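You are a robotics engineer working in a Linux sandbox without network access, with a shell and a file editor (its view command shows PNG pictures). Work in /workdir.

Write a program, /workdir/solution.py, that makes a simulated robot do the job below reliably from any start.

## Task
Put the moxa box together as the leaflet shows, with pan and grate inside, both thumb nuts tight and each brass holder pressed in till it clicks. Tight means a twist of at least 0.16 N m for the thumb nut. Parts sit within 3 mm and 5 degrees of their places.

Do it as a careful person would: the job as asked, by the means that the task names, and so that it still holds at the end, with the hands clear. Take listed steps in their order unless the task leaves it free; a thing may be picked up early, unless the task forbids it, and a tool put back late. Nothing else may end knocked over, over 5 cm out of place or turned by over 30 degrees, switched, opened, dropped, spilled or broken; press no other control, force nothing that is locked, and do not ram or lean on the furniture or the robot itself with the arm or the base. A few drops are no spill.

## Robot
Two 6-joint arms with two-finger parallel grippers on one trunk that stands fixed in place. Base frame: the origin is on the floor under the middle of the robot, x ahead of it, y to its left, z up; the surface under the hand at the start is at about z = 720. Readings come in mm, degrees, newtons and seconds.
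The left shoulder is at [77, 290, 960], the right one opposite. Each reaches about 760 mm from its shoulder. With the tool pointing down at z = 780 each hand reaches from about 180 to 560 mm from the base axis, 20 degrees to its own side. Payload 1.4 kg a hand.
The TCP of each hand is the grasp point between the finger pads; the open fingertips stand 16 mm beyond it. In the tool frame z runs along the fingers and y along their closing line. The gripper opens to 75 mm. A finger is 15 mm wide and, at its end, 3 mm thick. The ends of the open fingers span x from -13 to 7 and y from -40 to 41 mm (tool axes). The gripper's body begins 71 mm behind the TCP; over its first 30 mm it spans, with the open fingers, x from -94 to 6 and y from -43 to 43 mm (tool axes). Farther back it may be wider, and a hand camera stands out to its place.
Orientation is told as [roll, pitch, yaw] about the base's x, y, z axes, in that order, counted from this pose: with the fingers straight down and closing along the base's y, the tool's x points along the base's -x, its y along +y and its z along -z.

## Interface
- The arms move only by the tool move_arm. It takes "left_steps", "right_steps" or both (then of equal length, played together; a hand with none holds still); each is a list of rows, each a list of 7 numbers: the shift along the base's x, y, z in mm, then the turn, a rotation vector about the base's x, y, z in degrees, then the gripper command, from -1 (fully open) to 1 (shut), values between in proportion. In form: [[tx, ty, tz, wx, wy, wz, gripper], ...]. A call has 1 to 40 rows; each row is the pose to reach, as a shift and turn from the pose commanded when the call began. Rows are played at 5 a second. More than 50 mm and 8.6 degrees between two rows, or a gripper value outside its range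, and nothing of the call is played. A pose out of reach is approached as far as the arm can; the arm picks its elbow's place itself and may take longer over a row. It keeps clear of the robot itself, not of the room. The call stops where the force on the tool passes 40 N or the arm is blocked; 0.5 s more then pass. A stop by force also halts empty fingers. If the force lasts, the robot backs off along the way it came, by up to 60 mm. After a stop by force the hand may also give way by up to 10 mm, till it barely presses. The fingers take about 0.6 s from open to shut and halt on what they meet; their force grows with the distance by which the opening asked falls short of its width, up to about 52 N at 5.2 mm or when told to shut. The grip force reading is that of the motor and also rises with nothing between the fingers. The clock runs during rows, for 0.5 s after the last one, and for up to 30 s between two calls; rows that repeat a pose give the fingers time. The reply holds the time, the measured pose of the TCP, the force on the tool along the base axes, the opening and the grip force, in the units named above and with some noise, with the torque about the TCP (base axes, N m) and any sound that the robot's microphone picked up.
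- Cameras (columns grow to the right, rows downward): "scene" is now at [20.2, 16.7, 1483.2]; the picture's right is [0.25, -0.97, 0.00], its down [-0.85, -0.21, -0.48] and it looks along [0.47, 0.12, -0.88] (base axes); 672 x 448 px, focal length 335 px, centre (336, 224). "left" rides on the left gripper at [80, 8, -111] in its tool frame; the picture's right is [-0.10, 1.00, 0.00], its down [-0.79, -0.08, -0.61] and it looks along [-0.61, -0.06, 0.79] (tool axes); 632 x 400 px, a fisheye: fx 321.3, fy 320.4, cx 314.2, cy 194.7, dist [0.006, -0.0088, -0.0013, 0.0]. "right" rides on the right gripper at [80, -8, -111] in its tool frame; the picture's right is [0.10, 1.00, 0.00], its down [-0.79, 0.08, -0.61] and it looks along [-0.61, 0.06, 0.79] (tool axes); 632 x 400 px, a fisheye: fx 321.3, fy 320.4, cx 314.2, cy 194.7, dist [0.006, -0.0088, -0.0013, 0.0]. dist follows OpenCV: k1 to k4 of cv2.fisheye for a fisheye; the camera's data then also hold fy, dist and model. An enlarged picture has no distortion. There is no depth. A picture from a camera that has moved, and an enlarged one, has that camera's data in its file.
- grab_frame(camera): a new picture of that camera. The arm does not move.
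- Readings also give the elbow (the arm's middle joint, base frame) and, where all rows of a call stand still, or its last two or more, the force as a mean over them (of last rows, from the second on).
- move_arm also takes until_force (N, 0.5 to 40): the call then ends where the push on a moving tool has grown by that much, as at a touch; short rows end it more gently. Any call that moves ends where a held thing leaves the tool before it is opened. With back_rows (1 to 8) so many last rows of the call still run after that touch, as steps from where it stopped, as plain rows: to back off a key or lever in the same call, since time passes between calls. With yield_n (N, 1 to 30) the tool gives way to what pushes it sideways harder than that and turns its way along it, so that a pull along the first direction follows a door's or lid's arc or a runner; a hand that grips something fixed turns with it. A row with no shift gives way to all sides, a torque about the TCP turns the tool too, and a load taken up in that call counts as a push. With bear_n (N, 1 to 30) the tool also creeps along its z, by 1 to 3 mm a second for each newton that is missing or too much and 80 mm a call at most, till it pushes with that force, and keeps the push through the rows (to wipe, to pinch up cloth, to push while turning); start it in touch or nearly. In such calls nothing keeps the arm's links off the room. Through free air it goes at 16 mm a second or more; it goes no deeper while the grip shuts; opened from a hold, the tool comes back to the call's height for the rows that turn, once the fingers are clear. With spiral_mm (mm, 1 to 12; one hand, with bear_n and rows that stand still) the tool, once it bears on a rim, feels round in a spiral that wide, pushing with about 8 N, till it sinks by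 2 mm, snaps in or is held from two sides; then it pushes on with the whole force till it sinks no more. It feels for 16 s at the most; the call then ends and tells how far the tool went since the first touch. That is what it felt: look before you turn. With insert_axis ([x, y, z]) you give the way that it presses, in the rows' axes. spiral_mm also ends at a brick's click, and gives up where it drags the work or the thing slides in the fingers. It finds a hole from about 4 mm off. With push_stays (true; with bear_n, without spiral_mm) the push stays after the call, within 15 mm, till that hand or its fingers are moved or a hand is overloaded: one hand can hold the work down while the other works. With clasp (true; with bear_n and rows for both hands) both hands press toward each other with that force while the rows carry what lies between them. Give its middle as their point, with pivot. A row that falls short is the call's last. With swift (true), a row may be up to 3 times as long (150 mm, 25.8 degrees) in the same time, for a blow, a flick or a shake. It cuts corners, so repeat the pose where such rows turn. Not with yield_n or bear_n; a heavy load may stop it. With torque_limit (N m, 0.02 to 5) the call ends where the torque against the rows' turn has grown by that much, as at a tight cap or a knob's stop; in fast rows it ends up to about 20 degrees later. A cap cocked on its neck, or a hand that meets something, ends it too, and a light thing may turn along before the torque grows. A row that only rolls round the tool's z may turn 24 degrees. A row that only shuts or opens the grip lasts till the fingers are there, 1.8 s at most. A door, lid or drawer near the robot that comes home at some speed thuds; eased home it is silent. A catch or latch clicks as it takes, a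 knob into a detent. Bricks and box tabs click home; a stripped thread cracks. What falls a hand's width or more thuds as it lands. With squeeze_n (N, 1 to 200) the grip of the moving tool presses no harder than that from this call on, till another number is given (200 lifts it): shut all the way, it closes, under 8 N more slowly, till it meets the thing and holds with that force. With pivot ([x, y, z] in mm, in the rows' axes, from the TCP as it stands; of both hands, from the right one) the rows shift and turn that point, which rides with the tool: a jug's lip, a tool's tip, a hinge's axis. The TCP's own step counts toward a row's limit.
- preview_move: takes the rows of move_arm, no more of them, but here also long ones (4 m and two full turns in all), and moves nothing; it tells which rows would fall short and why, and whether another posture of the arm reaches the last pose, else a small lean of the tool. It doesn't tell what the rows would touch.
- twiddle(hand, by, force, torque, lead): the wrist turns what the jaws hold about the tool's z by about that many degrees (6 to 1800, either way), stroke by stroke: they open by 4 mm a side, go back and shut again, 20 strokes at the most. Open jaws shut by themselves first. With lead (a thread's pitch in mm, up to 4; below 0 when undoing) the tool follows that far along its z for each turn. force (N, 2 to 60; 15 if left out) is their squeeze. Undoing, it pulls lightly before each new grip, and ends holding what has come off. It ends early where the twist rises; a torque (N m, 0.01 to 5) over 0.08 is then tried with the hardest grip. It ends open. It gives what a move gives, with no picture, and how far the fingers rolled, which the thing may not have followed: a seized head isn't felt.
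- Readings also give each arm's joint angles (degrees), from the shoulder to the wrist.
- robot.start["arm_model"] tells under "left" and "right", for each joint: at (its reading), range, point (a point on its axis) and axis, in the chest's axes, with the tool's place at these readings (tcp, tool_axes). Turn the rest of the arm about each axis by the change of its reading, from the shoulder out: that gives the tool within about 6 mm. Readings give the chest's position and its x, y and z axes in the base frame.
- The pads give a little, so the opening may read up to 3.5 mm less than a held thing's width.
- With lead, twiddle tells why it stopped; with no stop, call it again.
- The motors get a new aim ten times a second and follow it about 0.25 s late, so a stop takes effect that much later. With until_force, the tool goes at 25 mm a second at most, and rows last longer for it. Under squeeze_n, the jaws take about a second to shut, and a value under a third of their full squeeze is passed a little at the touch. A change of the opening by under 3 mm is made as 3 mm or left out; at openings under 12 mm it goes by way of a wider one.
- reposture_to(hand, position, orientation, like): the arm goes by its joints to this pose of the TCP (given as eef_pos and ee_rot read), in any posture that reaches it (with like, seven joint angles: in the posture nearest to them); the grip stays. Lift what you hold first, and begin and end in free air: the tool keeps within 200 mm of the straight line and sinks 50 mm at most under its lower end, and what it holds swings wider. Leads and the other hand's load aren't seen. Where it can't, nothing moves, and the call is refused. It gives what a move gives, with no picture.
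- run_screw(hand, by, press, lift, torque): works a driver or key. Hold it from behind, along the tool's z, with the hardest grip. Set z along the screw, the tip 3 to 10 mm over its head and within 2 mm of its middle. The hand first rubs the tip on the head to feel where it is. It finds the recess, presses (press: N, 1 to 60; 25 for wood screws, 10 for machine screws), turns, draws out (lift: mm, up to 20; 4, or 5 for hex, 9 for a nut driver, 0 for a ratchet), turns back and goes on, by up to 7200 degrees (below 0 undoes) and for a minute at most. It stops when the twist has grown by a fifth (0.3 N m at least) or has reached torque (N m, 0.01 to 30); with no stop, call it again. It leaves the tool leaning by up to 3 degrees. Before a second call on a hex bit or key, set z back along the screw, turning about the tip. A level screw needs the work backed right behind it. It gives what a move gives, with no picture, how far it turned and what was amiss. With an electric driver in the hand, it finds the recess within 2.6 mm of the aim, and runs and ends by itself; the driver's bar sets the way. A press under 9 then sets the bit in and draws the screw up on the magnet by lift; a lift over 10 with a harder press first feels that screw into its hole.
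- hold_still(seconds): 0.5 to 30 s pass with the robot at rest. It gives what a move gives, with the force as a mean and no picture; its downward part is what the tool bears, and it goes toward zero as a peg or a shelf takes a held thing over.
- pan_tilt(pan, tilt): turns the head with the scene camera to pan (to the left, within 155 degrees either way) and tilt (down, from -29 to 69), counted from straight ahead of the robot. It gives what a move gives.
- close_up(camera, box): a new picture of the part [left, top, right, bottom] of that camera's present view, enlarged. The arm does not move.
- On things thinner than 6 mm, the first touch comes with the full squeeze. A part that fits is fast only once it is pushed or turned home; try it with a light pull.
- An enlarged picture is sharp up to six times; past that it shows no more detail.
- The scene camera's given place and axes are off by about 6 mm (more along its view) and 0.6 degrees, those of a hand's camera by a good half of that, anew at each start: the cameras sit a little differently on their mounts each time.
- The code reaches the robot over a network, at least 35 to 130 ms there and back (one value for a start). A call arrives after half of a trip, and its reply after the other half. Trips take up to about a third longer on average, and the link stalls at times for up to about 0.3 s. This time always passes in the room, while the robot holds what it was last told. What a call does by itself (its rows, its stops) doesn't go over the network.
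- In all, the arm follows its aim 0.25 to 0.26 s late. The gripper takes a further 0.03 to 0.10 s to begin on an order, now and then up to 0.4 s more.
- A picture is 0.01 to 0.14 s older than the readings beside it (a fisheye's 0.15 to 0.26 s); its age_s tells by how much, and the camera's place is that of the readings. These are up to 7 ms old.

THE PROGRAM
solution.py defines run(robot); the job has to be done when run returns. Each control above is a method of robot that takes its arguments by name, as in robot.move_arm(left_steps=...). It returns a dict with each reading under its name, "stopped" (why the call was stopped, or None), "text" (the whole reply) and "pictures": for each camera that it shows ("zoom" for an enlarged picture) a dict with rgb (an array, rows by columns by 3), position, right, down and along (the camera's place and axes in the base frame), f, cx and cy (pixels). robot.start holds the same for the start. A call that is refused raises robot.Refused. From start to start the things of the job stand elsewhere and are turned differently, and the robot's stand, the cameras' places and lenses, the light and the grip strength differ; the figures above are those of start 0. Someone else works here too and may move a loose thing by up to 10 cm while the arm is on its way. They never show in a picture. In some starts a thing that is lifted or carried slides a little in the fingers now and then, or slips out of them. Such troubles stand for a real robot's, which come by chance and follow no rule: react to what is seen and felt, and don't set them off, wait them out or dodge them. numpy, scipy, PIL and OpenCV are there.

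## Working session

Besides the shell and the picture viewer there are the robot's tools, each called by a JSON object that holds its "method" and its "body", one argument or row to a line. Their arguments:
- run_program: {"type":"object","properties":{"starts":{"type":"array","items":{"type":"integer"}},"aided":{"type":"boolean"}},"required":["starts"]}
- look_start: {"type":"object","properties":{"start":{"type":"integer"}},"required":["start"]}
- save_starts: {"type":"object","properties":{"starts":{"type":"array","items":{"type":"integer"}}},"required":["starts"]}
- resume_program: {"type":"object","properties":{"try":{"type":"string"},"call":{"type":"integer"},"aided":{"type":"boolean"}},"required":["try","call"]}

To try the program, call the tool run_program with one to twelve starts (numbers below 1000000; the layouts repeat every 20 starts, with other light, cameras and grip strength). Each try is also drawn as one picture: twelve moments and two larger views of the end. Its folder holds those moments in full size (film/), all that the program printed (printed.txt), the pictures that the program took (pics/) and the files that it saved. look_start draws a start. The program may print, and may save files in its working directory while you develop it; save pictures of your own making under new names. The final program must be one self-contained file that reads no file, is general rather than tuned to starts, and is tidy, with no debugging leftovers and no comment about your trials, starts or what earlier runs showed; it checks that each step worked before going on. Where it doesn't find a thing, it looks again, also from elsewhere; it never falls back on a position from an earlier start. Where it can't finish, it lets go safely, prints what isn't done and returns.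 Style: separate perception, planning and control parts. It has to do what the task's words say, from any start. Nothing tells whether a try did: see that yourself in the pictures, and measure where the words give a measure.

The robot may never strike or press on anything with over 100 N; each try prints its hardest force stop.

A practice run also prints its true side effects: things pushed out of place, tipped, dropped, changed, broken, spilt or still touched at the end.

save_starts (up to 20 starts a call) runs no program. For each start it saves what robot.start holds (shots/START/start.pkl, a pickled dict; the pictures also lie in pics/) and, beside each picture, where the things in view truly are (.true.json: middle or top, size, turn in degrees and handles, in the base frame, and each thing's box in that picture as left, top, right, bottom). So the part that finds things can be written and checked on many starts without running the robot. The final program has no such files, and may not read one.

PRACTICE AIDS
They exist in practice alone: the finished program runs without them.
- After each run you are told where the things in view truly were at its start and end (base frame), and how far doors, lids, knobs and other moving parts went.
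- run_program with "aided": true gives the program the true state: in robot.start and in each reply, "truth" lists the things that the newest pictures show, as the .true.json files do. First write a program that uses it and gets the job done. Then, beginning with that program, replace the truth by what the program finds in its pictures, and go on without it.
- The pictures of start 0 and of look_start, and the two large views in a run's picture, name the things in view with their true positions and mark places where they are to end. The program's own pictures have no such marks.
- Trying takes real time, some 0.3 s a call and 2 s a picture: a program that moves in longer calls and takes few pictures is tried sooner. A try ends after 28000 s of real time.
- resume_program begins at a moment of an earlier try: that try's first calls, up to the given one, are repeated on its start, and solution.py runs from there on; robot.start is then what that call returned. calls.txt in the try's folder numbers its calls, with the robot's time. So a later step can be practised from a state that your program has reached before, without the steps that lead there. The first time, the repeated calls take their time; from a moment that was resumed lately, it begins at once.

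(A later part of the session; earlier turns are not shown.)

```bash
cd /workdir && cat src/60_control.py src/65_skills.py
```

```text
# ======================================================================================
# Control: one arm
# ======================================================================================

class Mishap(Exception):
    """A step didn't work; the job looks again and goes on from what it then finds."""


@contextlib.contextmanager
def reported():
    """Tells of a mishap, and goes on."""
    try:
        yield
    except Mishap as mishap:
        print(mishap)


class Arm:
    """Moves an arm to true poses, allowing for its soft, sticky joints."""
    FRICTION = rad([0.1, 0.3, 0.13, 0.2, 0.15, 0.1])        # how far each joint stays behind its command
    EASE = (1, 0.8, 0.6, 0.45, 0.33, 0.24, 0.16, 0.1, 0.05, 0.02, 0)

    def __init__(self, robot, side):
        self.robot, self.side, self.linkage = robot, side, Linkage(side)
        self.read(robot.start)
        self.commanded, self.opening = self.joints, self.width
        self.adrift = False         # a stop leaves the robot's command unknown by some millimetres
        self.lag = np.zeros(6)      # the command less the reading, at the end of a descent
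        self.sounds = ""
        self.setbacks = []          # tool poses at which the present step has failed before
        self.grip = self.held = None        # how it holds a part, and that part in the tool's axes
        self.model = Calibration(self.linkage,
                                 inv(self.linkage.tool(self.joints)) @ View(robot.start["pictures"][side]).given)
        self.camera = HandCamera(robot, self)

    def read(self, reply):
        R = Rotation.from_euler("xyz", reply[self.side + "_ee_rot"], degrees=True).as_matrix() @ DOWN
        self.joints = self.linkage.solve(pose(R, reply[self.side + "_eef_pos"]))
        self.width, self.reply = reply[self.side + "_width"], reply

    def twist(self, about):
        """The torque with which the tool turns something clockwise about an upright axis, in N m."""
        force, torque = self.reply[self.side + "_contact_force"], self.reply[self.side + "_wrist_torque"]
        return torque[2] + np.cross(self.tool[:3, 3] - about, force)[2] / 1000

    @property
    def tool(self):
        return self.model.tool(self.joints)

    @property
    def load(self):
        """The held part, where it now is."""
        return self.held and self.held.at(self.tool @ self.held.pose)

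    def play(self, path, opening=None, **options):
        """Commands rows of joints. Returns why the robot stopped them, or None."""
        self.opening = float(np.clip(self.opening if opening is None else opening, 0, OPEN))
        path = [self.linkage.within_stops(q) for q in path]
        path = [q for a, b in zip([self.commanded, *path], path) for q in in_short_steps(self, a, b)]
        for first in range(0, len(path), 40):
            origin, chunk = self.linkage.tool(self.commanded), path[first:first + 40]
            steps = [step_between(origin, self.linkage.tool(q), origin[:3, 3]) for q in chunk]
            rows = [[*map(float, np.r_[step[:3], deg(step[3:]), 1 - 2 * self.opening / OPEN])] for step in steps]
            try:
                self.read(self.robot.move_arm(**{self.side + "_steps": rows}, **options))
            except self.robot.Refused as refusal:
                return str(refusal)
            stopped = self.reply["stopped"] or ("out of reach" if "out of reach" in self.reply["text"] else None)
            self.commanded = self.joints if stopped else chunk[-1]
            self.sounds += str(self.reply.get("heard") or "")
            if stopped:
                self.adrift = True
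                return stopped
        return None

    def run(self, path, opening=None, **options):
        """Plays rows that nothing should stop."""
        stopped = self.play(path, opening, **options)
        if stopped:
            raise Mishap(f"the {self.side} arm was stopped: {stopped}")

    def resume(self):
        """After a stop, and in free air: gives the robot a command that is known again."""
        if self.adrift:
            T = self.linkage.tool(self.commanded)
            angles = Rotation.from_matrix(T[:3, :3] @ DOWN).as_euler("xyz", degrees=True)
            try:
                self.read(self.robot.reposture_to(hand=self.side, position=T[:3, 3].tolist(),
                                                  orientation=angles.tolist(),
                                                  like=self.reply[self.side + "_joint angles"]))
                self.adrift = False
            except self.robot.Refused:
                self.commanded = self.joints

    def through(self, corners, speed=1.0):
        """Rows from the present command through these joints."""
        corners = [self.commanded, *corners]
        return [q for a, b in zip(corners, corners[1:]) if norm(b - a) > 1e-4 for q in ramp(self, a, b, speed)]

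    def command(self, T):
        """The command that brings the tool down to a true pose."""
        q = self.model.joints(T)
        if q is None:
            raise Mishap(f"a pose is out of the {self.side} arm's reach")
        if self.held:
            q = self.pushing(q, apply(T, self.held.middle), np.r_[WEIGHTS[self.held.shape] * UP, 0, 0, 0])
        return q + self.lag

    def travel(self, T, bodies, opening=None):
        """Goes to a pose by a clear path, and comes to rest."""
        width = max(self.width, opening or 0)
        path = self.through(route(self, self.command(T) - self.lag, width, bodies))
        self.run([*path, *[path[-1] if path else self.commanded] * 2], opening)

    def rise(self, by):
        """Goes straight up from where the tool is, slowly at first."""
        start, height = self.joints, self.tool[2, 3]
        kept = (self.commanded - start) * [1, 0, 0, 0, 1, 1]
        steps = [step for step in (3, 7, 12, 18, 26, 36, 48, 63, 80, 100) if step < by - 2]
        path = itertools.accumulate((*steps, by, by), lambda q, step: lifted(self, q, height + step), initial=start)
        self.run(self.through([start + kept])[:-1] + [q + kept for q in path])

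    def settle(self, T, point, bodies, tolerance=0.6, tries=3):
        """Eases down on a pose from just above it, till a point that rides with the tool is true."""
        lead = run_up(self, self.command(T) - self.lag, bodies)
        self.lag = -np.sign(lead) * self.FRICTION
        for _ in range(tries):
            goal = self.command(T)
            self.run(self.through([goal + lead], 0.5) + [goal + share * lead for share in self.EASE])
            error = step_between(self.tool, T, point)
            if max(norm(error[:2]), abs(error[2]) / 2, 60 * norm(error[3:])) < tolerance:
                break
            miss = self.model.joints(T) - self.joints
            self.lag = np.clip(self.lag + miss - 0.5 * miss.clip(-rad(0.4), rad(0.4)), -rad(3), rad(3))
        return error

    def descend(self, T, depth, step=3.0):
        """Rows that go straight down from a pose."""
        count = int(np.ceil(depth / step))
        return [self.command(shifted(T, -UP * depth * (k + 1) / count)) for k in range(count)]

    def pushing(self, q, point, wrench):
        """The command that makes the tool push and twist (N, N mm) at a point, where it is held at q."""
        return q + self.linkage.jacobian(q, point).T @ wrench / self.linkage.STIFFNESS

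    def shut(self, squeeze):
        self.run([self.commanded] * (3 if squeeze > 100 else 6), 0.0, squeeze_n=squeeze)

    def open(self, opening):
        self.held = self.grip = None
        self.run([self.commanded] * 3, opening)

    def close_on(self, shape, grip, hold):
        """Notes a part that lay at hold (tool axes) before the pads took it into their middle."""
        axis = hold[:3, 2]
        on_pads = hold[:3, 3] + axis * (((0, 0, 9) - hold[:3, 3]) @ axis)
        hold = shifted(turned(hold, rot_between(axis, unit(axis * [1, 0, 1])), on_pads), -on_pads * [0, 1, 0])
        self.grip, self.held = replace(grip, hold=hold), Body(shape, hold)
        self.check_grip()

    def hold(self, part):
        """Notes where the held part was seen."""
        self.held = part.at(inv(self.tool) @ part.pose)
        self.grip = replace(self.grip, hold=self.held.pose)

    @contextlib.contextmanager
    def trying(self, T):
        """Notes a tool pose as a setback if what is done there fails."""
        try:
            yield
        except Mishap:
            self.setbacks.append(T)
            raise

    def spans(self, handle):
        """Whether the fingers are as far apart as they are on a handle; their pads give a little."""
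        return -4.5 < self.width - handle.width < 2.5

    def check_grip(self):
        if not self.spans(self.grip.handle):
            raise Mishap(f"the {self.held.shape.name} isn't in the fingers as it should be")


# ======================================================================================
# Control: taking, setting down and seating parts
# ======================================================================================

def look(scene, arm):
    """Takes a picture with a hand's camera, and learns from it where the hand is."""
    whole = arm.camera.frame()
    arm.camera.learn_pose([whole], scene, arm.load)
    return whole


def close_in(scene, arm, T, clear):
    """Brings the open fingers down on either side of a part, from some height over a pose."""
    above = shifted(T, UP * clear)
    arm.settle(above, above[:3, 3], scene.bodies(), 1.0)
    arm.run([*arm.descend(above, clear, 4), arm.command(T)])
    miss = arm.tool[:3, 3] - T[:3, 3]
    if norm(miss[:2]) > 4 or miss[2] > 5:
        raise Mishap(f"the {arm.side} fingers met something on their way down")
    if abs(miss[2]) > 1.5:
        arm.run([arm.command(shifted(T, -UP * miss[2]))] * 2)


def hover(scene, way):
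    """Goes to where the hand's camera sees a part and the open fingers are over it; returns the picture."""
    way.arm.travel(shifted(way.pick.tool, UP * (tips_clear(way.pick.tool, way.part) + 28)), scene.bodies(), way.pick.width)
    return look(scene, way.arm)


def take(scene, way):
    """Picks a loose part up as planned, after a close look at it."""
    arm, grip = way.arm, way.grip
    part = find_again(scene, arm.camera, hover(scene, way), way.part)
    del scene.loose[way.part]
    if not part:
        scene.phantoms.append(way.part)
        raise Mishap(f"the {way.part.shape.name} isn't where it was")
    scene.loose[part] = CONFIRMED
    if way.seat and scene.sits_in(way.seat, part):
        raise Mishap(f"the {part.shape.name} is in its seat already")
    T = grip.tool(part, grip.spin_of(part, way.pick.tool))
    change = step_between(way.pick.tool, T, T[:3, 3])
    if norm(change[:3]) > 12 or norm(change[3:]) > rad(15) or hand_gaps(T, way.pick.width, scene.bodies()).min() < 0:
        raise Mishap(f"the {part.shape.name} lies otherwise than it seemed")
    close_in(scene, arm, T, tips_clear(T, part))
    hold = inv(arm.tool) @ part.pose
    del scene.loose[part]
    arm.shut(grip.handle.squeeze)
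    arm.close_on(part.shape, grip, hold)
    way.pick.tool = T


def measure_held(scene, arm, *with_it):
    """Looks how the part sits in the hand; returns the views, which show the other bodies too."""
    whole = look(scene, arm)
    part = see_held(scene, arm.camera, [whole], 4)
    if part:
        arm.hold(part)
    views = close_views(arm.camera, whole, arm.load, *with_it)
    part = see_held(scene, arm.camera, views, 2)
    if not part:
        raise Mishap(f"the {arm.held.shape.name} doesn't show in the hand")
    arm.hold(part)
    return views


def aim(scene, arm, seat, near):
    """The tool's pose at which the held part is in its seat."""
    goal = scene.goal(seat)
    if arm.grip.handle.flipped:
        goal = goal.at(goal.pose @ end_over_end(goal.shape))
    spin = arm.grip.spin_of(goal, near)
    return arm.grip.tool(goal, spin if goal.shape.round else np.pi * round(spin / np.pi))


FEELS = 16                      # how often the mouth of a seat is felt for
DRIFT = 1.2                     # a descending hand runs so much farther out than one at rest


def enter(scene, arm, seat, near):
    """Brings the held part down into its seat; where it lands on the rim, it tries a little aside."""
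    arm.travel(shifted(aim(scene, arm, seat, near), UP * seat.hover), scene.bodies())
    arm.check_grip()
    misses, drift = [], DRIFT * unit((near[:3, 3] - arm.linkage.base) * [1, 1, 0])
    for k in range(FEELS):
        measure_held(scene, arm, scene.goal(seat))
        home, feel = aim(scene, arm, seat, near), next_feel(misses)
        foot = apply(inv(home), scene.goal(seat, seat.proud).pose[:3, 3])
        above = shifted(home, feel - drift + UP * (seat.depth + 4))
        arm.settle(above, apply(above, foot), scene.bodies(), *((1.0, 2) if k else (0.6, 3)))
        short = lower(arm, shifted(home, feel - drift + UP * seat.proud), seat.depth - seat.proud)
        arm.check_grip()
        if short < -3.5 and seat.shape is STICK:
            raise Mishap("the moxa stick has swung aside in the fingers")
        if short < 2.5:
            return
        landed = (apply(arm.tool, foot) - apply(home, foot)) * [1, 1, 0]
        misses += [feel, landed]
        if norm(landed - feel) < 2.5:       # else it has slid along the rim
            drift += 0.4 * (landed - feel)
        arm.rise(max(above[2, 3] - arm.tool[2, 3], 4) + 14)
    raise Mishap(f"the {seat.shape.name} doesn't go in")


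def lower(arm, T, rim=0.0):
    """Goes straight down to a pose, in stages, till the held part rests; returns how far short it stays.

    Once the part is past a rim, at some height over the pose, it may be pushed harder.
    """
    aimed_at = arm.tool[2, 3] - T[2, 3]
    while aimed_at > -6:
        stage = min(13, aimed_at + 6)
        arm.run(arm.descend(shifted(T, UP * aimed_at), stage, 2.2))
        aimed_at, short = aimed_at - stage, arm.tool[2, 3] - T[2, 3]
        if short > aimed_at + (5.5 if short > max(rim - 4, 2.5) else 12):
            break
    return arm.tool[2, 3] - T[2, 3]


def let_go(arm, width, rise):
    """Eases the arm, opens the fingers a little from a width and goes straight up."""
    arm.run(arm.through([arm.joints]))
    arm.open(width + 2 * RELEASE_GAP)
    arm.rise(rise)


def look_at_seat(scene, arm, seat):
    """The part in or at a seat as it shows from over it, and from higher up if it seems amiss; or None."""
    seen = see_seated(scene, arm.camera, look(scene, arm), seat)
    if not seen or not scene.sits_in(seat, seen):
        arm.rise(25)
        seen = see_seated(scene, arm.camera, look(scene, arm), seat)
    return seen


def set_down(scene, arm, T):
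    """Leaves the held part on what is under it, with the tool about at a pose."""
    arm.travel(shifted(T, UP * (55 if arm.held.shape is STICK else 30)), scene.bodies())
    above = shifted(T, UP * 8)
    arm.settle(above, above[:3, 3], scene.bodies(), 2.0, 2)
    lower(arm, T)
    let_go(arm, arm.grip.handle.width, max(tips_clear(arm.tool, arm.load), 15) + 25)


def put_down(scene, arm):
    """Lowers the held part onto whatever is right under it."""
    skin = arm.load.skin
    lower(arm, shifted(arm.tool, -UP * (skin[:, 2] - scene.heights(skin)).min()))


def stage(scene, way):
    """Sets the held part down on the board, from where it is easier to take."""
    arm, planned = way.arm, way.part.at(way.drop.tool @ way.grip.hold)
    arm.travel(shifted(way.drop.tool, UP * 30), scene.bodies())
    arm.check_grip()
    measure_held(scene, arm)
    lowest = apply(way.drop.tool, arm.held.skin)[:, 2].min()
    set_down(scene, arm, shifted(way.drop.tool, UP * (planned.skin[:, 2].min() - lowest)))


# ======================================================================================
# Control: pressing a holder in, and tightening a nut
# ======================================================================================

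PRESSES = (21, 26, 30, 33)
LIGHT_SQUEEZE = 17              # the pads then slip on a nut before its thread comes to harm
SEATED_TWIST, LEAST_TWIST, FIRM_TWIST = 0.13, 0.24, 0.33        # N m


def press(arm, point):
    """Presses the holder in the fingers straight down, harder each time; returns whether it is fast.

    That shows in its click or, where none was heard, in that it bears a light pull.
    """
    rest, T = arm.joints, arm.tool

    def clicked():
        return "snap" in arm.sounds or "click" in arm.sounds

    for force in PRESSES:
        hard = arm.pushing(rest, point, np.r_[-force * UP, 0, 0, 0])
        if clicked() or arm.play([*arm.through([hard], 0.6), hard, hard, *ramp(arm, hard, rest, 0.8)]):
            break
    if clicked():
        return True
    arm.rise(11)
    came_up = arm.tool[2, 3] - T[2, 3]
    arm.run(arm.descend(shifted(T, UP * 11), 14))
    return came_up < 4 and force == PRESSES[-1]


def round_nut(way, angles, push=0.0):
    """Rows that turn the hand clockwise about a nut's axis, by these angles from where a stroke begins."""
    arm, about = way.arm, way.part.middle
    return [arm.pushing(arm.command(turned(way.pick.tool, rot_z(-angle), about)), about, np.r_[-push * UP, 0, 0, 0])
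            for angle in angles]


def twist_firmly(way, sweep):
    """Twists a nut in small steps with the full grip. Returns the twist that it bore, and how far the hand turned."""
    twists = [0.0]
    way.arm.shut(200)
    for angle in np.arange(rad(3), min(sweep, rad(48)), rad(3)):
        way.arm.run(round_nut(way, [angle] * 4))
        twists.append(way.arm.twist(way.part.middle))
        borne = np.mean(sorted(twists)[-2:])
        if borne > FIRM_TWIST or angle > rad(14) and borne < 0.08:
            break
    return borne, angle


def tighten(way, sweep):
    """Runs a nut down its stud, stroke by stroke, and tightens it; the open fingers are round it."""
    arm, seat, bearing, borne = way.arm, way.seat, None, 0.0
    for _ in range(int(2 * np.pi * (seat.proud / PITCH + 2) / sweep) + 4):
        before, (borne, angle) = borne, twist_firmly(way, sweep) if bearing or not seat.proud else (0.0, 0.0)
        if borne > FIRM_TWIST or min(before, borne) > LEAST_TWIST:
            return
        arm.shut(LIGHT_SQUEEZE)
        if not arm.spans(way.grip.handle):
            raise Mishap("the thumb nut isn't between the fingers")
        stroke = np.linspace(angle, sweep, 2 + int((sweep - angle) / rad(7.5)))
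        limit = {"torque_limit": SEATED_TWIST} if seat.proud < 0.6 * PITCH else {}
        bearing = arm.play(round_nut(way, stroke, 2.0), **limit)
        if bearing and "torque" not in bearing:
            raise Mishap(f"the {arm.side} arm was stopped: {bearing}")
        angle = wrap(way.grip.spin_of(way.part, way.pick.tool) - way.grip.spin_of(way.part, arm.tool))
        seat.turned += angle
        back = round_nut(way, np.linspace(angle, 0, 2 + int(abs(angle) / rad(7.5))))
        arm.run([*arm.through(back[:1]), back[0], *back, back[-1]], way.pick.width)
        if arm.adrift:
            arm.commanded = (arm.commanded + arm.joints + arm.lag) / 2
    raise Mishap("the thumb nut doesn't come tight")
```

```bash
cd /workdir && cat src/70_job.py dev/harness.py
```

```text
# ======================================================================================
# The job
# ======================================================================================

TRIES = 12                      # for each seat; a part that has to be turned over takes a few


class Job:
    """Fills the seats in the leaflet's order; after each step or mishap it looks, and plans anew."""

    def __init__(self, robot):
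        self.robot = robot
        self.arms = [Arm(robot, side) for side in ("left", "right")]
        self.head = HeadCamera(robot, self.arms)
        self.scene = None
        self.amiss = False          # whether a mishap may have left a hand among the things
        self.errand = None          # the transfer that a hand is in the middle of

    def park(self):
        """Takes the hands out of the way."""
        for arm, other in zip(self.arms, self.arms[::-1]):
            T = parking(self.scene.pose[1, 3] if self.scene else 120.0, arm.side)
            other.linkage.keep_off(T[:3, 3])
            if norm(arm.tool[:3, 3] - T[:3, 3]) > 40:
                arm.travel(T, self.scene.bodies() if self.scene else [])
            arm.resume()

    def find_scene(self):
        """Finds the board with the head's camera."""
        self.park()
        for pan, tilt in ((9, 57), (9, 50), (20, 57), (-2, 57), (9, 64)):
            self.robot.pan_tilt(pan=pan, tilt=tilt)
            board = find_board(self.head.frame())
            if board is not None:
                self.scene = Scene(board)
                self.park()
                self.robot.pan_tilt(pan=float(0.8 * deg(heading(board[:3, 3] - [0, 20, 0]))), tilt=57)
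                if self.head.learn_pose(self.scene):
                    return
        self.scene = None
        raise Mishap("the work board doesn't show")

    def get_bearings(self):
        """Finds the things, and where the cameras and hands truly are."""
        self.find_scene()
        survey(self.scene, self.head)
        for arm in self.arms:
            side = arm.linkage.outward
            for y, azimuth, lean, opening in ((130, 40, 30, 45), (40, 10, 15, 23)):
                at = (410, self.scene.pose[1, 3] + side * y - 130 * (side < 0), 930)
                arm.travel(pose(aimed(rad(-side * azimuth), rad(lean)), at), self.scene.bodies(), opening)
                whole = arm.camera.frame()
                arm.camera.learn_mount(whole)
                arm.camera.learn_pose([arm.camera.placed(whole)], self.scene)
            self.park()

    def look_around(self, shape):
        """Looks for a part with the hands' cameras, also where the head can't see."""
        for arm in self.arms:
            for T in lookouts(self.scene, arm):
                arm.travel(T, self.scene.bodies(), OPEN)
                whole = look(self.scene, arm)
                search(self.scene, arm.camera, whole, [whole])
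                if any(part.shape is shape and match > SURE for part, match in self.scene.loose.items()):
                    return self.park()
            self.park()

    def fetch(self, seat):
        """Brings a part to a seat, or a step nearer to it."""
        scene, seat.turned = self.scene, 0.0
        survey(scene, self.head)
        if not any(part.shape is seat.shape and match > SURE for part, match in scene.loose.items()):
            self.look_around(seat.shape)
        if scene.adopt(seat):
            return
        way = next_transfer(scene, self.arms, seat)
        if not way:
            raise Mishap(f"no {seat.shape.name} is found where a hand can take it")
        with way.arm.trying(way.pick.tool):
            take(scene, way)
            self.errand = way
            way.arm.rise(45)
            way.arm.check_grip()
        with way.arm.trying(way.drop.tool):
            self.insert(way) if way.seat else stage(scene, way)
        self.errand = None

    def unload(self, way):
        """After a mishap with a part in the hand: puts it back, or looks whether it has fallen into its seat."""
        scene, arm, seat = self.scene, way.arm, way.seat
        arm.run([arm.commanded] * 5)
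        if arm.width > 5:
            arm.rise(40)
            set_down(scene, arm, way.pick.tool)
        elif seat in scene.seats and norm((arm.tool - way.drop.tool)[:2, 3]) < 30:
            arm.rise(15)
            arm.open(way.pick.width)
            seen = look_at_seat(scene, arm, seat)
            if seen:
                scene.loose[seen] = CONFIRMED
                scene.adopt(seat)

    def insert(self, way):
        """Sets the held part into its seat, lets go and looks that it is there."""
        scene, arm, seat = self.scene, way.arm, way.seat
        arm.sounds = ""
        enter(scene, arm, seat, way.drop.tool)
        scene.put(seat)
        arm.held = None
        seat.fast = seat.shape is HOLDER and press(arm, seat.part.middle)
        let_go(arm, way.grip.handle.width, tips_clear(arm.tool, seat.part) + 25)
        if seat in scene.seats:
            self.check(arm, seat)

    def check(self, arm, seat):
        """Looks at a part in its seat; where it shows to be amiss, it counts as loose again."""
        scene = self.scene
        seen = look_at_seat(scene, arm, seat)
        if seen and seat.shape is NUT and not (seat.fast and seat.turned > rad(1800)):
            over = seen.pose[2, 3] - scene.goal(seat).pose[2, 3]
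            if abs(over - seat.proud) > 3:
                seat.fast, seat.turned = False, 2 * np.pi * max(NUT_TRAVEL - over, 0) / PITCH
        if seat.fast or seen and scene.sits_in(seat, seen):
            return scene.put(seat, seen)
        if seen:
            seat.part, scene.loose[seen] = None, CONFIRMED
            raise Mishap(f"the {seat.shape.name} doesn't sit right")
        self.park()
        if self.strayed(seat):
            raise Mishap(f"the {seat.shape.name} isn't in its seat")

    def strayed(self, seat):
        """Whether the part that was left in a seat shows elsewhere; the seat then counts as empty."""
        scene, part = self.scene, seat.part
        seat.part = None
        survey(scene, self.head)
        if not scene.adopt(seat) and not scene.all_found(seat.shape):
            seat.part = part
            scene.loose = {body: match for body, match in scene.loose.items() if match > SURE}
        return not seat.part

    def finish(self, seat):
        """Tightens a nut, or presses a holder, that is in its seat."""
        scene = self.scene
        way, sweep = to_turn(scene, self.arms, seat) if seat.shape is NUT else (to_finish(scene, self.arms, seat), 0)
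        if not way:
            raise Mishap(f"no hand can work on the {seat.shape.name}")
        arm = way.arm
        if any(other is not arm and other.tool[2, 3] < 980 for other in self.arms):
            self.park()
        hover(scene, way)
        if any(other.setbacks for other in self.arms):
            self.check(arm, seat)
            hover(scene, way)
        with arm.trying(way.pick.tool):
            close_in(scene, arm, way.pick.tool, tips_clear(way.pick.tool, seat.part))
            if seat.shape is NUT:
                tighten(way, sweep)
            else:
                arm.sounds = ""
                arm.shut(way.grip.handle.squeeze)
                if not press(arm, seat.part.middle):
                    raise Mishap("the brass holder doesn't click")
        seat.fast = True
        let_go(arm, way.grip.handle.width, tips_clear(arm.tool, seat.part) + 25)
        self.check(arm, seat)

    def withdraw(self):
        """After a mishap: sets down what is held, lets go, and takes the hands up and away."""
        way, self.errand = self.errand, None
        if way and way.arm.held:
            with reported():
                self.unload(way)
        if way and way.arm.held and way.arm.width > 5:
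            with reported():
                put_down(self.scene, way.arm)
        for arm in self.arms:
            if arm.held or arm.tool[2, 3] < 980:
                with reported():
                    let_go(arm, arm.width if arm.opening < 1 else arm.opening - 2 * RELEASE_GAP, 55)
        self.park()

    def fill(self, seat):
        """Works on a seat till it is done, or the tries are used up."""
        for _ in range(TRIES):
            try:
                if self.amiss:
                    self.withdraw()
                self.amiss = False
                if not seat.done:
                    self.finish(seat) if seat.part else self.fetch(seat)
                if seat.done or not seat.part or any(arm.adrift for arm in self.arms):
                    self.park()
                if seat.done:
                    break
            except Mishap as mishap:
                print(mishap)
                self.amiss = True
        for arm in self.arms:
            arm.setbacks.clear()
        return seat.done

    def last_look(self):
        """Whether the sticks, which nothing holds fast, are all still in their holders."""
        whole = self.head.frame()
        views = [self.head.zoom(whole, np.vstack([part.skin for part in self.scene.seated]), 4)]
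        return not any([self.strayed(seat) for seat in self.scene.seats
                        if seat.shape is STICK and not still_there(self.scene, views, seat.part, 0.4)])

    def work(self):
        self.get_bearings()
        for _ in range(3):
            if not all(self.fill(seat) for seat in self.scene.seats) or self.last_look():
                break


def run(robot):
    job = Job(robot)
    with reported():
        job.work()
    with reported():
        job.withdraw()
    left = [seat.shape.name for seat in job.scene.seats if not seat.done] if job.scene else ["everything"]
    print("Not done: " + ", ".join(left) if left else "The moxa box is put together.")
"""dev only: logging, overlays, checkpoints"""
import sys,os,time,pickle,io,traceback; sys.path.insert(0,'/workdir/dev')
import lib
from util import *
class Spy:
    def __init__(s,robot,n0=0):
        s.r=robot;s.n=n0;s.start=robot.start;s.Refused=robot.Refused;s.truth=[];s.t=robot.start.get('time',0);s.log=open('calls.log','w')
    def __getattr__(s,name):
        f=getattr(s.r,name)
        def g(**k):
            r=f(**k);s.n+=1;s.t=r.get('time',s.t)
            if r.get('truth'): s.truth=r['truth']['things'] if isinstance(r['truth'],dict) else r['truth']
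            h='left' if 'left_steps' in k else 'right' if 'right_steps' in k else None
            if h:
                txt=[l for l in r['text'].split('\n') if l.strip() and not l.startswith(('left_','right_','time','chest','head pan','left joints','right joints'))]
                print(s.n,f't{s.t:.1f}',h,len(k[h+'_steps']),{a:b for a,b in k.items() if 'steps' not in a},r[h+'_eef_pos'],r[h+'_ee_rot'],'F',r[h+'_contact_force'],'M',r[h+'_wrist_torque'],'w',r[h+'_width'],r[h+'_finger_force'],r['stopped'] or '',*txt,file=s.log,flush=True)
            else: print(s.n,name,k,file=s.log,flush=True)
            return r
        return g
SPY=None;JOB=None;K=[0]
def say(*a):
    print(f'[{SPY.n} t{SPY.t:.0f}]',*a,flush=True);print('#',*a,file=SPY.log,flush=True)
def true_err(b):
    key=b.shape.name.split()[-1];tr=SPY.truth
    bd=[t for t in tr if t['name'].endswith('board')]
    if bd: JOB.y0=bd[0]['centre'][1]
    c=[t for t in tr if t['name'].split()[-1]==key]
    if not c or not hasattr(JOB,'y0'): return '?'
    W=pose(at=(488,JOB.y0,720))@inv(JOB.scene.pose);p=apply(W,b.middle);t=min(c,key=lambda t:norm(p-t['centre']))
    return f"err{(p-t['centre']).round(1)} tilt {deg(b.tilt):.1f}/{t['tilt']} yaw {deg(heading((W@b.pose)[:3,0]))-90:.1f}/{t['yaw']}"
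def true_of(b):
    key=b.shape.name.split()[-1];c=[t for t in SPY.truth if t['name'].split()[-1]==key]
    if not c or not hasattr(JOB,'y0'): return None
    W=JOB.scene.pose@inv(pose(at=(488,JOB.y0,720)));t=min(c,key=lambda t:norm(b.middle-apply(W,t['centre'])));return apply(W,t['centre']),t['tilt']
def keep(tag,views,*rest):
    import copy;os.makedirs('fits',exist_ok=True);vs=[]
    for v in views:
        v=copy.copy(v);v.rgb=cv2.imencode('.png',v.rgb.astype(np.uint8))[1];v.hidden=cv2.imencode('.png',v.hidden)[1];v.tones=None;vs.append(v)
    P(open(f'fits/{SPY.n:04d}_{K[0]}_{tag}.pkl','wb')).dump((vs,*rest))
def unkeep(f):
    vs,*rest=U(open(f,'rb')).load()
    for v in vs: v.rgb=cv2.imdecode(v.rgb,1).astype(np.float32);v.hidden=cv2.imdecode(v.hidden,0);v.tones=cv2.GaussianBlur(v.rgb@TONES,(0,0),0.7)
    return (vs,*rest)
def snap(view,bodies,others,tag):
    K[0]+=1;os.makedirs('ov',exist_ok=True)
    draw(view,bodies,others,k=1 if not view.fisheye else 2,name=f'ov/{SPY.n:04d}_{K[0]}_{tag}.jpg')
def wrap_(obj,name,after):
    f=getattr(obj,name);f=getattr(f,'orig',f)
    def g(*a,**k):
        r=f(*a,**k);after(r,*a,**k);return r
    g.orig=f;setattr(obj,name,g)
LAST={}
def install():
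    def fb(r,views,body,others,*a,**k): LAST.update(fit=r,views=views,body=body,others=others,args=a)
    wrap_(lib,'fit_body',fb)
    def shown(tag):
        def after(r,*a,**k):
            f=LAST['fit'];b=LAST['body'].at(f.pose);d=step_between(LAST['body'].pose,f.pose,b.middle)
            say(tag,b.shape.name,'OK' if r else 'FAIL',f'm{f.match:.2f} n{f.count:.0f} moved',d[:3].round(1),deg(d[3:]).round(1),true_err(b))
            snap(LAST['views'][0],[b],LAST['others'],tag);keep(tag,LAST['views'],LAST['body'],LAST['others'],LAST['args'],true_of(b))
        return after
    wrap_(lib,'find_again',shown('find'));wrap_(lib,'see_held',shown('held'));wrap_(lib,'see_seated',shown('seated'))
    wrap_(lib.Arm,'settle',lambda r,arm,*a,**k:say('settle',r[:3].round(1),deg(r[3:]).round(1),'lag',deg(arm.lag).round(1)))
    wrap_(lib.HandCamera,'learn_pose',lambda r,cam,views,scene,held=None:(say('pose',r,'rest',cam.model.state[22:25].round(1),deg(cam.model.state[25:]).round(2)),r or snap(views[0],scene.fixtures,scene.bodies(*scene.fixtures),'pose')))
    from u14 import show
    lib.print=lambda *a:say('MISHAP',*a)
    wrap_(lib,'lower',lambda r,arm,T,*a:say('lower short',round(r,1),(T[:2,3]-arm.tool[:2,3]).round(1)))
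    wrap_(lib,'next_feel',lambda r,m:m and say('missed',m[-1][:2].round(1),'next',r[:2]))
    wrap_(lib,'still_there',lambda r,sc,v,b,l:(not r or b in sc.seated) and say('still',r,b.shape.name,b.middle.round(),round(LAST['fit'].match,2)))
    wrap_(lib,'press',lambda r,arm,p:say('press',r,arm.width))
    wrap_(lib,'twist_firmly',lambda r,way,sw:say('firm',r[0]>lib.FIRM_TWIST,round(deg(r[1])),round(r[0],2)))
    wrap_(lib,'to_turn',lambda r,*a:say('TURN',r[0] and show(r[0]),round(deg(r[1]))))
    wrap_(lib,'survey',lambda r,sc,h:say('survey',len(sc.loose),[f'{b.shape.name[-4:]}{b.middle[:2].round()}t{deg(b.tilt):.0f}:{m:.2f}' for b,m in sc.loose.items() if m<lib.SURE]))
    wrap_(lib.Job,'fill',lambda r,job,seat:(say('FILLED' if r else 'GAVE UP',seat.shape.name),save(str(job.scene.seats.index(seat)))))
    wrap_(lib,'next_transfer',lambda r,*a:say('PLAN',show(r) if r else None))
NAMES={id(v):k for k,v in vars(lib).items() if isinstance(v,(lib.Shape,))}
class P(pickle.Pickler):
    def persistent_id(s,o): return 'robot' if o is SPY else NAMES.get(id(o))
class U(pickle.Unpickler):
    def persistent_load(s,k): return SPY if k=='robot' else getattr(lib,k)
def save(tag,*extra):
    for a in JOB.arms: a.reply={k:v for k,v in a.reply.items() if k!='pictures'}
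    P(open(f'ck_{SPY.n}_{tag}.pkl','wb')).dump((JOB,SPY.n,extra));say('CHECKPOINT',tag)
def whole(robot,ck=None,first=0,last=99):
    job,_=begin(robot,ck)
    try:
        if not ck: job.get_bearings();save('b')
        if all(job.fill(s) for s in job.scene.seats[first:last] if not s.done) and last==99: say('LAST LOOK',job.last_look())
        job.withdraw()
        say('RESULT',[int(s.done) for s in job.scene.seats])
    except Exception: say('CRASH',traceback.format_exc())
    print(' '*1400)
def begin(robot,ck=None):
    global SPY,JOB
    SPY=Spy(robot);install()
    if ck:
        JOB,SPY.n,extra=U(open('/workdir/runs/'+ck,'rb')).load()
        if not hasattr(JOB,'amiss'):
            JOB.amiss=False
            for a in JOB.arms: a.setbacks=[]
            for s in JOB.scene.seats:
                s.fast=s.__dict__.pop('done') and s.shape in (NUT,HOLDER);s.turned=0.
                if s.shape is STICK: s.place=(0,0,5);s.depth=27
        JOB.errand=None
        for a,o in zip(JOB.arms,JOB.arms[::-1]): o.linkage.keep_off(parking(JOB.scene.pose[1,3],a.side)[:3,3])
        return JOB,extra
    JOB=lib.Job(SPY);return JOB,()
def stress(robot,which,ck=None,seed=None,lo=0.,hi=1.):
    """drops each part once on purpose, on its way to the seat; nuts are not tightened"""
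    job,_=begin(robot,ck)
    rng=np.random.default_rng(seed if seed is not None else int(abs(robot.start['left_eef_pos'][0])*1000+abs(robot.start['right_eef_pos'][2])*10))
    todo={'n':0};travel=lib.Arm.travel
    def drop_travel(arm,T,bodies,opening=None):
        if not(arm.held and todo['n'] and job.errand and job.errand.seat): return travel(arm,T,bodies,opening)
        todo['n']-=1
        path=arm.through(route(arm,arm.command(T)-arm.lag,arm.width,bodies));f=rng.uniform(lo,hi);k=max(1,int(len(path)*f))
        arm.run(path[:k]);p=arm.load.middle;arm.run([path[k-1]]*3,arm.width+8);arm.run([path[k-1]]*5,0)
        say('DROPPED',arm.held.shape.name,round(f,2),p.round(),arm.reply.get('heard'));raise Mishap('forced drop')
    lib.Arm.travel=drop_travel
    fin=lib.Job.finish
    def finish(j,seat):
        if seat.shape is NUT: seat.fast=False;seat.__class__=type('S',(lib.Seat,),{'done':property(lambda s:bool(s.part))})
        else: fin(j,seat)
    lib.Job.finish=finish
    globals()['save']=lambda *a:None
    try:
        if not ck: job.get_bearings()
        out=[]
        for i,s in enumerate(job.scene.seats):
            if i not in which and not (i==2 and max(which)>2): continue
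            todo['n']=int(i in which);ok=job.fill(s) if not s.host or s.host.part else None;out.append((i,ok))
            if not ok:
                job.withdraw();job.amiss=False;job.robot.grab_frame(camera='scene');say('TRUTH',[(t['name'][-6:],t['centre'],t['tilt']) for t in SPY.truth if t['name'].split()[-1]==s.shape.name.split()[-1]])
                if s.shape in PLATES: break
        job.withdraw();say('RESULT',[i for i,ok in out if not ok])
    except Exception: say('CRASH',traceback.format_exc())
    print(' '*1400)
```

```bash
cd /workdir && grep -l CRASH runs/029_*/printed.txt; for f in runs/029_*; do echo == $f; grep -E "RESULT|CRASH|GAVE|DROPPED|TRUTH" $f/printed.txt | cut -c1-220; done; cat dev/story.sh; cat tools/ed.py
```

```text
runs/029_start5/printed.txt
== runs/029_start15
[85 t99] DROPPED thumb nut 0.26 [306. 199. 846.] None
[338 t499] DROPPED thumb nut 0.73 [501. 205. 878.] None
[407 t568] GAVE UP thumb nut
[408 t568] TRUTH [('mb nut', [521.0, 207.0, 813.0], 0), ('mb nut', [553.0, 68.0, 813.0], 180)]
[425 t650] DROPPED brass holder 0.28 [324.  61. 863.] None
[492 t757] DROPPED brass holder 0.21 [ 363. -241.  868.] None
[747 t1184] DROPPED brass holder 0.25 [409.  27. 833.] None
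[905 t1446] DROPPED brass holder 0.91 [519. 106. 851.] None
[1124 t1687] GAVE UP brass holder
[1125 t1687] TRUTH [('holder', [535.0, 112.0, 812.0], 19), ('holder', [600.0, 190.0, 802.0], 0), ('holder', [600.0, 110.0, 802.0], 0), ('holder', [534.0, 190.0, 802.0], 0)]
[1143 t1712] DROPPED moxa stick 0.28 [460. -56. 903.] None
[1198 t1804] DROPPED moxa stick 0.26 [428. -86. 950.] None
[1256 t1896] DROPPED moxa stick 0.63 [549.  18. 954.] None
[1301 t1967] TRUTH [(' stick', [600.0, 110.0, 835.0], 0), (' stick', [396.0, -112.0, 743.0], 90), (' stick', [601.0, 190.0, 835.0], 0), (' stick', [534.0, 190.0, 835.0], 0)]
[1301 t1967] RESULT [4, 8, 12]
== runs/029_start5
[110 t129] DROPPED thumb nut 0.38 [341. 140. 871.] None
[228 t328] CRASH Traceback (most recent call last):
== runs/029_start7
[108 t125] DROPPED thumb nut 0.41 [442. 219. 879.] None
[165 t208] DROPPED thumb nut 0.61 [518. 188. 848.] None
[274 t336] GAVE UP thumb nut
[275 t336] TRUTH [('mb nut', [568.0, 71.0, 819.0], 0)]
[296 t428] DROPPED brass holder 0.74 [577.  15. 869.] None
[401 t609] DROPPED brass holder 0.68 [531. 107. 874.] None
[478 t739] DROPPED brass holder 0.48 [407.   3. 910.] None
[725 t1107] GAVE UP brass holder
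[726 t1107] TRUTH [('holder', [530.0, 109.0, 811.0], 38), ('holder', [600.0, 188.0, 802.0], 0), ('holder', [534.0, 188.0, 802.0], 0), ('holder', [600.0, 108.0, 802.0], 0)]
[741 t1133] DROPPED moxa stick 0.82 [592. 109. 910.] None
[765 t1174] DROPPED moxa stick 0.41 [490. -49. 960.] None
[817 t1270] DROPPED moxa stick 0.66 [561.  54. 951.] None
[853 t1281] GAVE UP moxa stick
[854 t1281] TRUTH [(' stick', [600.0, 109.0, 835.0], 0), (' stick', [537.0, -113.0, 743.0], 90), (' stick', [601.0, 188.0, 835.0], 0), (' stick', [611.0, 4.0, 743.0], 90)]
[855 t1281] TRUTH [(' stick', [600.0, 109.0, 835.0], 0), (' stick', [537.0, -113.0, 743.0], 90), (' stick', [601.0, 188.0, 835.0], 0), (' stick', [611.0, 4.0, 743.0], 90)]
[855 t1281] RESULT [4, 8, 11, 12]
== runs/029_start9
[112 t120] DROPPED thumb nut 0.08 [348. 217. 799.] None
[170 t199] DROPPED thumb nut 0.13 [439. 134. 805.] None
[229 t283] DROPPED brass holder 0.23 [451.  64. 853.] None
[293 t383] DROPPED brass holder 0.5 [559. -88. 869.] None
[460 t663] DROPPED brass holder 0.47 [441.  87. 852.] None
[534 t783] DROPPED brass holder 0.72 [492.  61. 849.] None
[644 t981] DROPPED moxa stick 0.76 [588.  87. 908.] None
[703 t1074] DROPPED moxa stick 0.57 [561.   4. 968.] None
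[805 t1137] GAVE UP moxa stick
[806 t1137] TRUTH [(' stick', [618.0, -4.0, 743.0], 90), (' stick', [600.0, 111.0, 835.0], 0), (' stick', [563.0, 8.0, 779.0], 0), (' stick', [600.0, 190.0, 835.0], 0)]
[872 t1137] GAVE UP moxa stick
[873 t1137] TRUTH [(' stick', [618.0, -4.0, 743.0], 90), (' stick', [600.0, 111.0, 835.0], 0), (' stick', [563.0, 8.0, 779.0], 0), (' stick', [600.0, 190.0, 835.0], 0)]
[873 t1137] RESULT [11, 12]
#!/bin/bash
# story.sh RUNDIR FROM TO : plans, drops, mishaps, with repeats folded
awk -F'[][ ]' -v a=${2:-0} -v b=${3:-99999} '$2>=a && $2<=b' /workdir/runs/$1/printed.txt | grep -E "MISHAP|DROPPED|TRUTH|GAVE|FAIL|CRASH|press False|PLAN [lr]|FILLED|find " | grep -v "forced drop" | sed -E 's/ moved \[[^]]*\] \[[^]]*\]//; s/ yaw.*//; s/ +/ /g' | awk '{k=$0; sub(/^\[[0-9]+ t[0-9]+\] /,"",k); if (k!=p) print; p=k}' | cut -c1-${W:-150}
def sub(f,*pairs):
    f='/workdir/'+f;s=open(f).read()
    for a,b in zip(pairs[::2],pairs[1::2]):
        assert s.count(a)==1,(f,a,s.count(a));s=s.replace(a,b)
    open(f,'w').write(s)
def cut(f,start,end,new):
    f='/workdir/'+f;s=open(f).read();assert s.count(start)==1,(start,s.count(start));a=s.index(start);b=s.index(end,a+1) if end else len(s)
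    open(f,'w').write(s[:a]+new+s[b:])
```

```bash
cd /workdir && awk -F'[][ ]' '$2>=110' runs/029_start5/printed.txt | cut -c1-190 | grep -v "pose True" | tail -70; tail -12 runs/029_start5/calls.log | cut -c1-220
```

```text
[110 t129] DROPPED thumb nut 0.38 [341. 140. 871.] None
[110 t129] MISHAP forced drop
[127 t139] survey 12 ['lder[ 294. -113.]t174:0.41']
[127 t139] PLAN l mb nut [247. 146.] t2 g0.7 pick az-116 ln28 c0.4+0.2 -> seat az15 ln30 c0.2+0.4 bend40
[130 t151] find thumb nut OK m0.77 n77 moved [-0.  0.  0.] [-0.  0. -0.] err[-1.2 -2.5  0.3] tilt 1.8/180 yaw -90.1/19.0
[131 t155] settle [-0.1 -0.6  0.6] [-0.4  0.1  0.1] lag [ 0.1  0.3  0.1 -0.2 -0.2 -0.1]
[136 t168] held thumb nut OK m0.83 n37 moved [ 1.9 -0.1 -1.9] [-0.4 -2.  -2.1] err[ 3.4  1.  -1.2] tilt 2.4/178 yaw 38.1/150.0
[137 t168] held thumb nut OK m0.74 n71 moved [ 0.2  0.3 -0.1] [ 0.6 -1.4  0.1] err[ 3.6  1.3 -1.3] tilt 3.7/178 yaw 38.1/150.0
[139 t175] settle [ 0.2 -0.2  0.3] [-0.2  0.1  0.1] lag [ 0.1 -0.3  0.1 -0.2 -0.1 -0.1]
[140 t177] lower short 5.0 [-2.2  1.2]
[142 t179] held thumb nut OK m0.81 n37 moved [ 0.9 -0.1 -0.6] [ 0.2 -2.1 -0.8] err[ 3.4  2.  -3.7] tilt 2.8/178 yaw 37.6/150.0
[143 t179] held thumb nut OK m0.73 n72 moved [-1.   0.1  0.8] [-0.2  2.3 -0.1] err[ 2.4  2.2 -3. ] tilt 0.5/178 yaw 37.5/150.0
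[143 t179] missed [ 1.5 -0.8] next [-1.  0.]
[145 t186] settle [ 0.3 -0.1 -0.4] [-0.2 -0.   0. ] lag [ 0.1  0.3 -0.5  0.4 -0.1 -0.1]
[146 t188] lower short 3.1 [-1.6  0.2]
[148 t191] held thumb nut OK m0.80 n37 moved [ 0.2 -0.3 -0.1] [-0.8  1.2  0.2] err[ 4.1  0.7 -1.6] tilt 1.3/178 yaw 37.8/150.0
[149 t191] held thumb nut OK m0.75 n72 moved [-0.2  0.3  0.1] [ 1.  -1.2  0.1] err[ 3.8  1.  -1.4] tilt 0.6/178 yaw 37.9/150.0
[149 t191] missed [-0.9  0.6] next [1. 1.]
[150 t194] settle [0.4 0.7 0.3] [-0.1  0.2  0.1] lag [ 0.1  0.3  0.1 -0.2 -0.2 -0.1]
[151 t196] lower short 3.6 [-0.6  1.1]
[153 t198] held thumb nut OK m0.82 n37 moved [ 0.8 -0.2 -0.5] [-0.1 -0.6 -0.7] err[ 4.6  0.4 -1.6] tilt 1.1/177 yaw 37.3/150.0
[154 t198] held thumb nut OK m0.73 n71 moved [-0.6  0.2  0.4] [ 0.4  0.6 -0.1] err[ 4.   0.6 -1.2] tilt 0.4/177 yaw 37.2/150.0
[154 t198] missed [0.1 0.4] next [-0.5 -1.5]
[156 t206] settle [ 0.7 -0.6  0.9] [-0.1 -0.2  0.1] lag [ 0.1  0.3 -0.1  0.1 -0.2 -0.1]
[157 t208] lower short 4.0 [-0.3  0. ]
[159 t210] held thumb nut OK m0.79 n37 moved [ 0.4 -0.2 -0.2] [-0.6  0.1 -0.9] err[ 4.5  1.  -1.7] tilt 0.9/178 yaw 36.3/150.0
[160 t210] held thumb nut OK m0.73 n70 moved [-0.5  0.2  0.3] [ 0.8 -0.1  0. ] err[ 4.   1.2 -1.4] tilt 0.4/178 yaw 36.4/150.0
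[160 t210] missed [-1.5 -0.8] next [-0.5  2. ]
[161 t213] settle [-0.1  0.8  1.9] [ 0.  -0.2  0. ] lag [ 0.1  0.3  0.1 -0.2 -0.2 -0.1]
[162 t215] lower short 3.9 [-2.   0.6]
[164 t217] held thumb nut OK m0.80 n36 moved [ 0.3 -0.3 -0.1] [-0.4 -1.1 -0.9] err[ 4.2  0.8 -1.3] tilt 1.3/177 yaw 35.4/150.0
[165 t217] held thumb nut OK m0.75 n70 moved [-0.2  0.3  0.1] [0.7 0.5 0. ] err[ 4.   1.1 -1.2] tilt 0.7/177 yaw 35.4/150.0
[165 t217] missed [0.7 1.8] next [ 0.5 -2. ]
[166 t221] settle [-0.   1.  -1.2] [-0.1  0.1  0.1] lag [ 0.1 -0.3  0.1 -0.2 -0.2 -0.1]
[167 t223] lower short 4.6 [-2.   0.7]
[169 t225] held thumb nut OK m0.81 n34 moved [-0.8 -0.7  0.6] [-2.1  3.   3.6] err[ 2.   1.2 -2.6] tilt 3.6/177 yaw 38.9/150.0
[170 t225] held thumb nut OK m0.75 n70 moved [ 0.9  0.7 -0.5] [ 1.8 -2.5  0.5] err[ 2.8  1.9 -3.1] tilt 0.7/177 yaw 39.5/150.0
[170 t225] missed [ 1.3 -2.1] next [2.  0.5]
[172 t232] settle [ 0.7 -0.6  2. ] [-0.2  0.1  0.1] lag [ 0.2 -0.1 -0.7  0.3 -0.3 -0.1]
[173 t234] lower short 3.9 [-3.1  0.8]
[175 t236] held thumb nut OK m0.76 n37 moved [ 1.4 -0.2 -0.8] [ 0.5 -3.4 -1.3] err[ 4.7  1.3 -2.6] tilt 3.8/177 yaw 38.4/150.0
[176 t236] held thumb nut OK m0.75 n71 moved [-1.5  0.1  1.2] [ 0.1  2.5 -0.3] err[ 3.2  1.4 -1.5] tilt 1.3/177 yaw 38.1/150.0
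[176 t236] missed [3.5 0.1] next [-2.5  1. ]
[177 t240] settle [-0.1  0.6  0.3] [ 0.2 -0.1  0.1] lag [ 0.1  0.3  0.1 -0.2 -0.2 -0.1]
[178 t242] lower short 4.3 [-0.6  0.6]
[180 t244] held thumb nut OK m0.81 n36 moved [ 1.2 -0.2 -0.8] [-0.2 -2.6 -1.6] err[ 4.5  0.6 -2.6] tilt 2.6/176 yaw 36.2/150.0
[181 t244] held thumb nut OK m0.73 n70 moved [-1.   0.2  0.8] [ 0.2  3.5 -0.5] err[ 3.4  0.7 -1.8] tilt 1.0/176 yaw 35.7/150.0
[181 t244] missed [-4.2  1.1] next [-2. -2.]
[182 t247] settle [-0.1  0.9  0.6] [ 0.3 -0.   0.1] lag [ 0.1  0.3  0.1 -0.2 -0.2 -0.1]
[183 t249] lower short 3.6 [-1.2  0.6]
[185 t252] held thumb nut OK m0.80 n36 moved [ 1.2 -0.1 -0.7] [ 0.2 -3.4 -1.4] err[ 5.3  1.4 -2.6] tilt 3.7/177 yaw 34.4/150.0
[186 t252] held thumb nut OK m0.76 n71 moved [-1.1  0.1  0.8] [-0.1  3.  -0.3] err[ 4.2  1.5 -1.8] tilt 0.8/177 yaw 34.1/150.0
[186 t252] missed [-2.3 -2. ] next [-1.5  2. ]
[188 t259] settle [-1.2  1.  -0.9] [0.1 0.3 0.1] lag [ 0.1  0.3 -0.5  0.3 -0.2 -0.2]
[189 t261] lower short 4.4 [-1.4  0.8]
[191 t263] held thumb nut OK m0.84 n35 moved [ 0.7 -0.2 -0.3] [ 0.2 -2.8 -0.9] err[ 4.6  0.6 -2.3] tilt 2.7/177 yaw 33.5/150.0
[192 t263] held thumb nut OK m0.75 n71 moved [-0.7  0.1  0.6] [ 1.5 -2.   0.3] err[ 3.9  0.7 -1.7] tilt 4.9/177 yaw 33.7/150.0
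[192 t263] missed [-1.7  2. ] next [2. 2.]
[192 t263] MISHAP a pose is out of the left arm's reach
[196 t277] settle [ 1.  -0.7  0.5] [-0.3 -0.1 -0.2] lag [ 0.1  0.3  0.1 -0.2 -0.2 -0.1]
[198 t280] lower short -0.7 [ 0.9 -0.7]
[217 t295] survey 12 ['lder[ 294. -113.]t174:0.40']
[217 t295] PLAN r mb nut [246. 146.] t2 g0.8 pick az147 ln40 c0.4+0.3 -> seat az30 ln40 c0.3+0.4 bend41
[220 t308] find thumb nut OK m0.74 n87 moved [-0.  0. -0.] [-0.1 -0.2  0. ] err[-1.8  2.4 -0.2] tilt 2.1/180 yaw -90.1/19.0
[221 t312] settle [ 0.4 -0.2  0.2] [ 0.3  0.1 -0. ] lag [-0.1  0.3  0.1 -0.2  0.2 -0.1]
[226 t324] held thumb nut OK m0.74 n37 moved [ 2.5  1.8 -1.1] [ 2.8 -4.9  0.3] err[ 6.   4.4 -1.7] tilt 5.5/179 yaw -204.0/-94.0
[227 t324] held thumb nut OK m0.71 n77 moved [ 1.7  1.2 -0.8] [ 0.4 -2.1 -0. ] err[ 7.7  5.6 -2.6] tilt 7.6/179 yaw -203.9/-94.0
[228 t328] CRASH Traceback (most recent call last):
                                    ~~~~~~~~~^^^^^^
  File "/workdir/dev/lib.py", line 886, in bend
    return x[self.OFFSETS] + np.r_[0, x[self.SAG] * self.linkage.loads(q), 0]
                                                    ~~~~~~~~~~~~~~~~~~^^^
  File "/workdir/dev/lib.py", line 607, in loads
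    points, axes, T = self.frames(q)
                      ~~~~~~~~~~~^^^
  File "/workdir/dev/lib.py", line 586, in frames
    swing = rot_z(q[0])
                  ~^^^
TypeError: 'NoneType' object is not subscriptable
```

```bash
cd /workdir && cat dev/raw.py && ls runs/029_start15/fits/*find* runs/029_start5/fits/*find* | head -40 && python3 dev/raw.py v/m.png 4 45 runs/029_start15/fits/0078*find* runs/029_start15/fits/0101*find* runs/029_start15/fits/0168*find* runs/029_start15/fits/0288*find* runs/029_start5/fits/0103*find* runs/029_start5/fits/0130*find* runs/029_start5/fits/0220*find* runs/029_start7/fits/0101*find*
```

```text
import sys,glob; sys.path.insert(0,'/workdir/dev')
import harness as H
from util import *
# raw.py OUT COLS SIZE_MM files... : crops round the body, without overlay
out,cols,mm=sys.argv[1],int(sys.argv[2]),float(sys.argv[3]);ims=[]
for f in sys.argv[4:]:
    views,body,*_=H.unkeep(f);v=views[0];c=v.project(body.middle);s=v.scale(body.middle)*mm
    M=np.array([[300/s,0,150-c[0]*300/s],[0,300/s,150-c[1]*300/s]]);im=cv2.warpAffine(v.rgb[:,:,::-1],M,(300,300),flags=cv2.INTER_CUBIC)
    im=(255*(im.clip(0,255)/255)**0.6).astype(np.uint8);cv2.putText(im,f.split('/')[1][4:]+' '+f.split('/')[-1][:4],(2,12),0,.45,(0,0,255));ims.append(im)
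tile(ims,cols,out)
runs/029_start15/fits/0051_1_find.pkl
runs/029_start15/fits/0078_5_find.pkl
runs/029_start15/fits/0101_6_find.pkl
runs/029_start15/fits/0168_21_find.pkl
runs/029_start15/fits/0288_54_find.pkl
runs/029_start15/fits/0331_59_find.pkl
runs/029_start15/fits/0375_60_find.pkl
runs/029_start15/fits/0418_61_find.pkl
runs/029_start15/fits/0444_62_find.pkl
runs/029_start15/fits/0485_68_find.pkl
runs/029_start15/fits/0513_69_find.pkl
runs/029_start15/fits/0545_72_find.pkl
runs/029_start15/fits/0676_105_find.pkl
runs/029_start15/fits/0709_109_find.pkl
runs/029_start15/fits/0738_112_find.pkl
runs/029_start15/fits/0766_113_find.pkl
runs/029_start15/fits/0898_145_find.pkl
runs/029_start15/fits/1136_148_find.pkl
runs/029_start15/fits/1160_149_find.pkl
runs/029_start15/fits/1189_153_find.pkl
runs/029_start15/fits/1218_154_find.pkl
runs/029_start15/fits/1249_159_find.pkl
runs/029_start15/fits/1278_160_find.pkl
runs/029_start5/fits/0056_1_find.pkl
runs/029_start5/fits/0073_2_find.pkl
runs/029_start5/fits/0103_6_find.pkl
runs/029_start5/fits/0130_7_find.pkl
runs/029_start5/fits/0220_30_find.pkl
```

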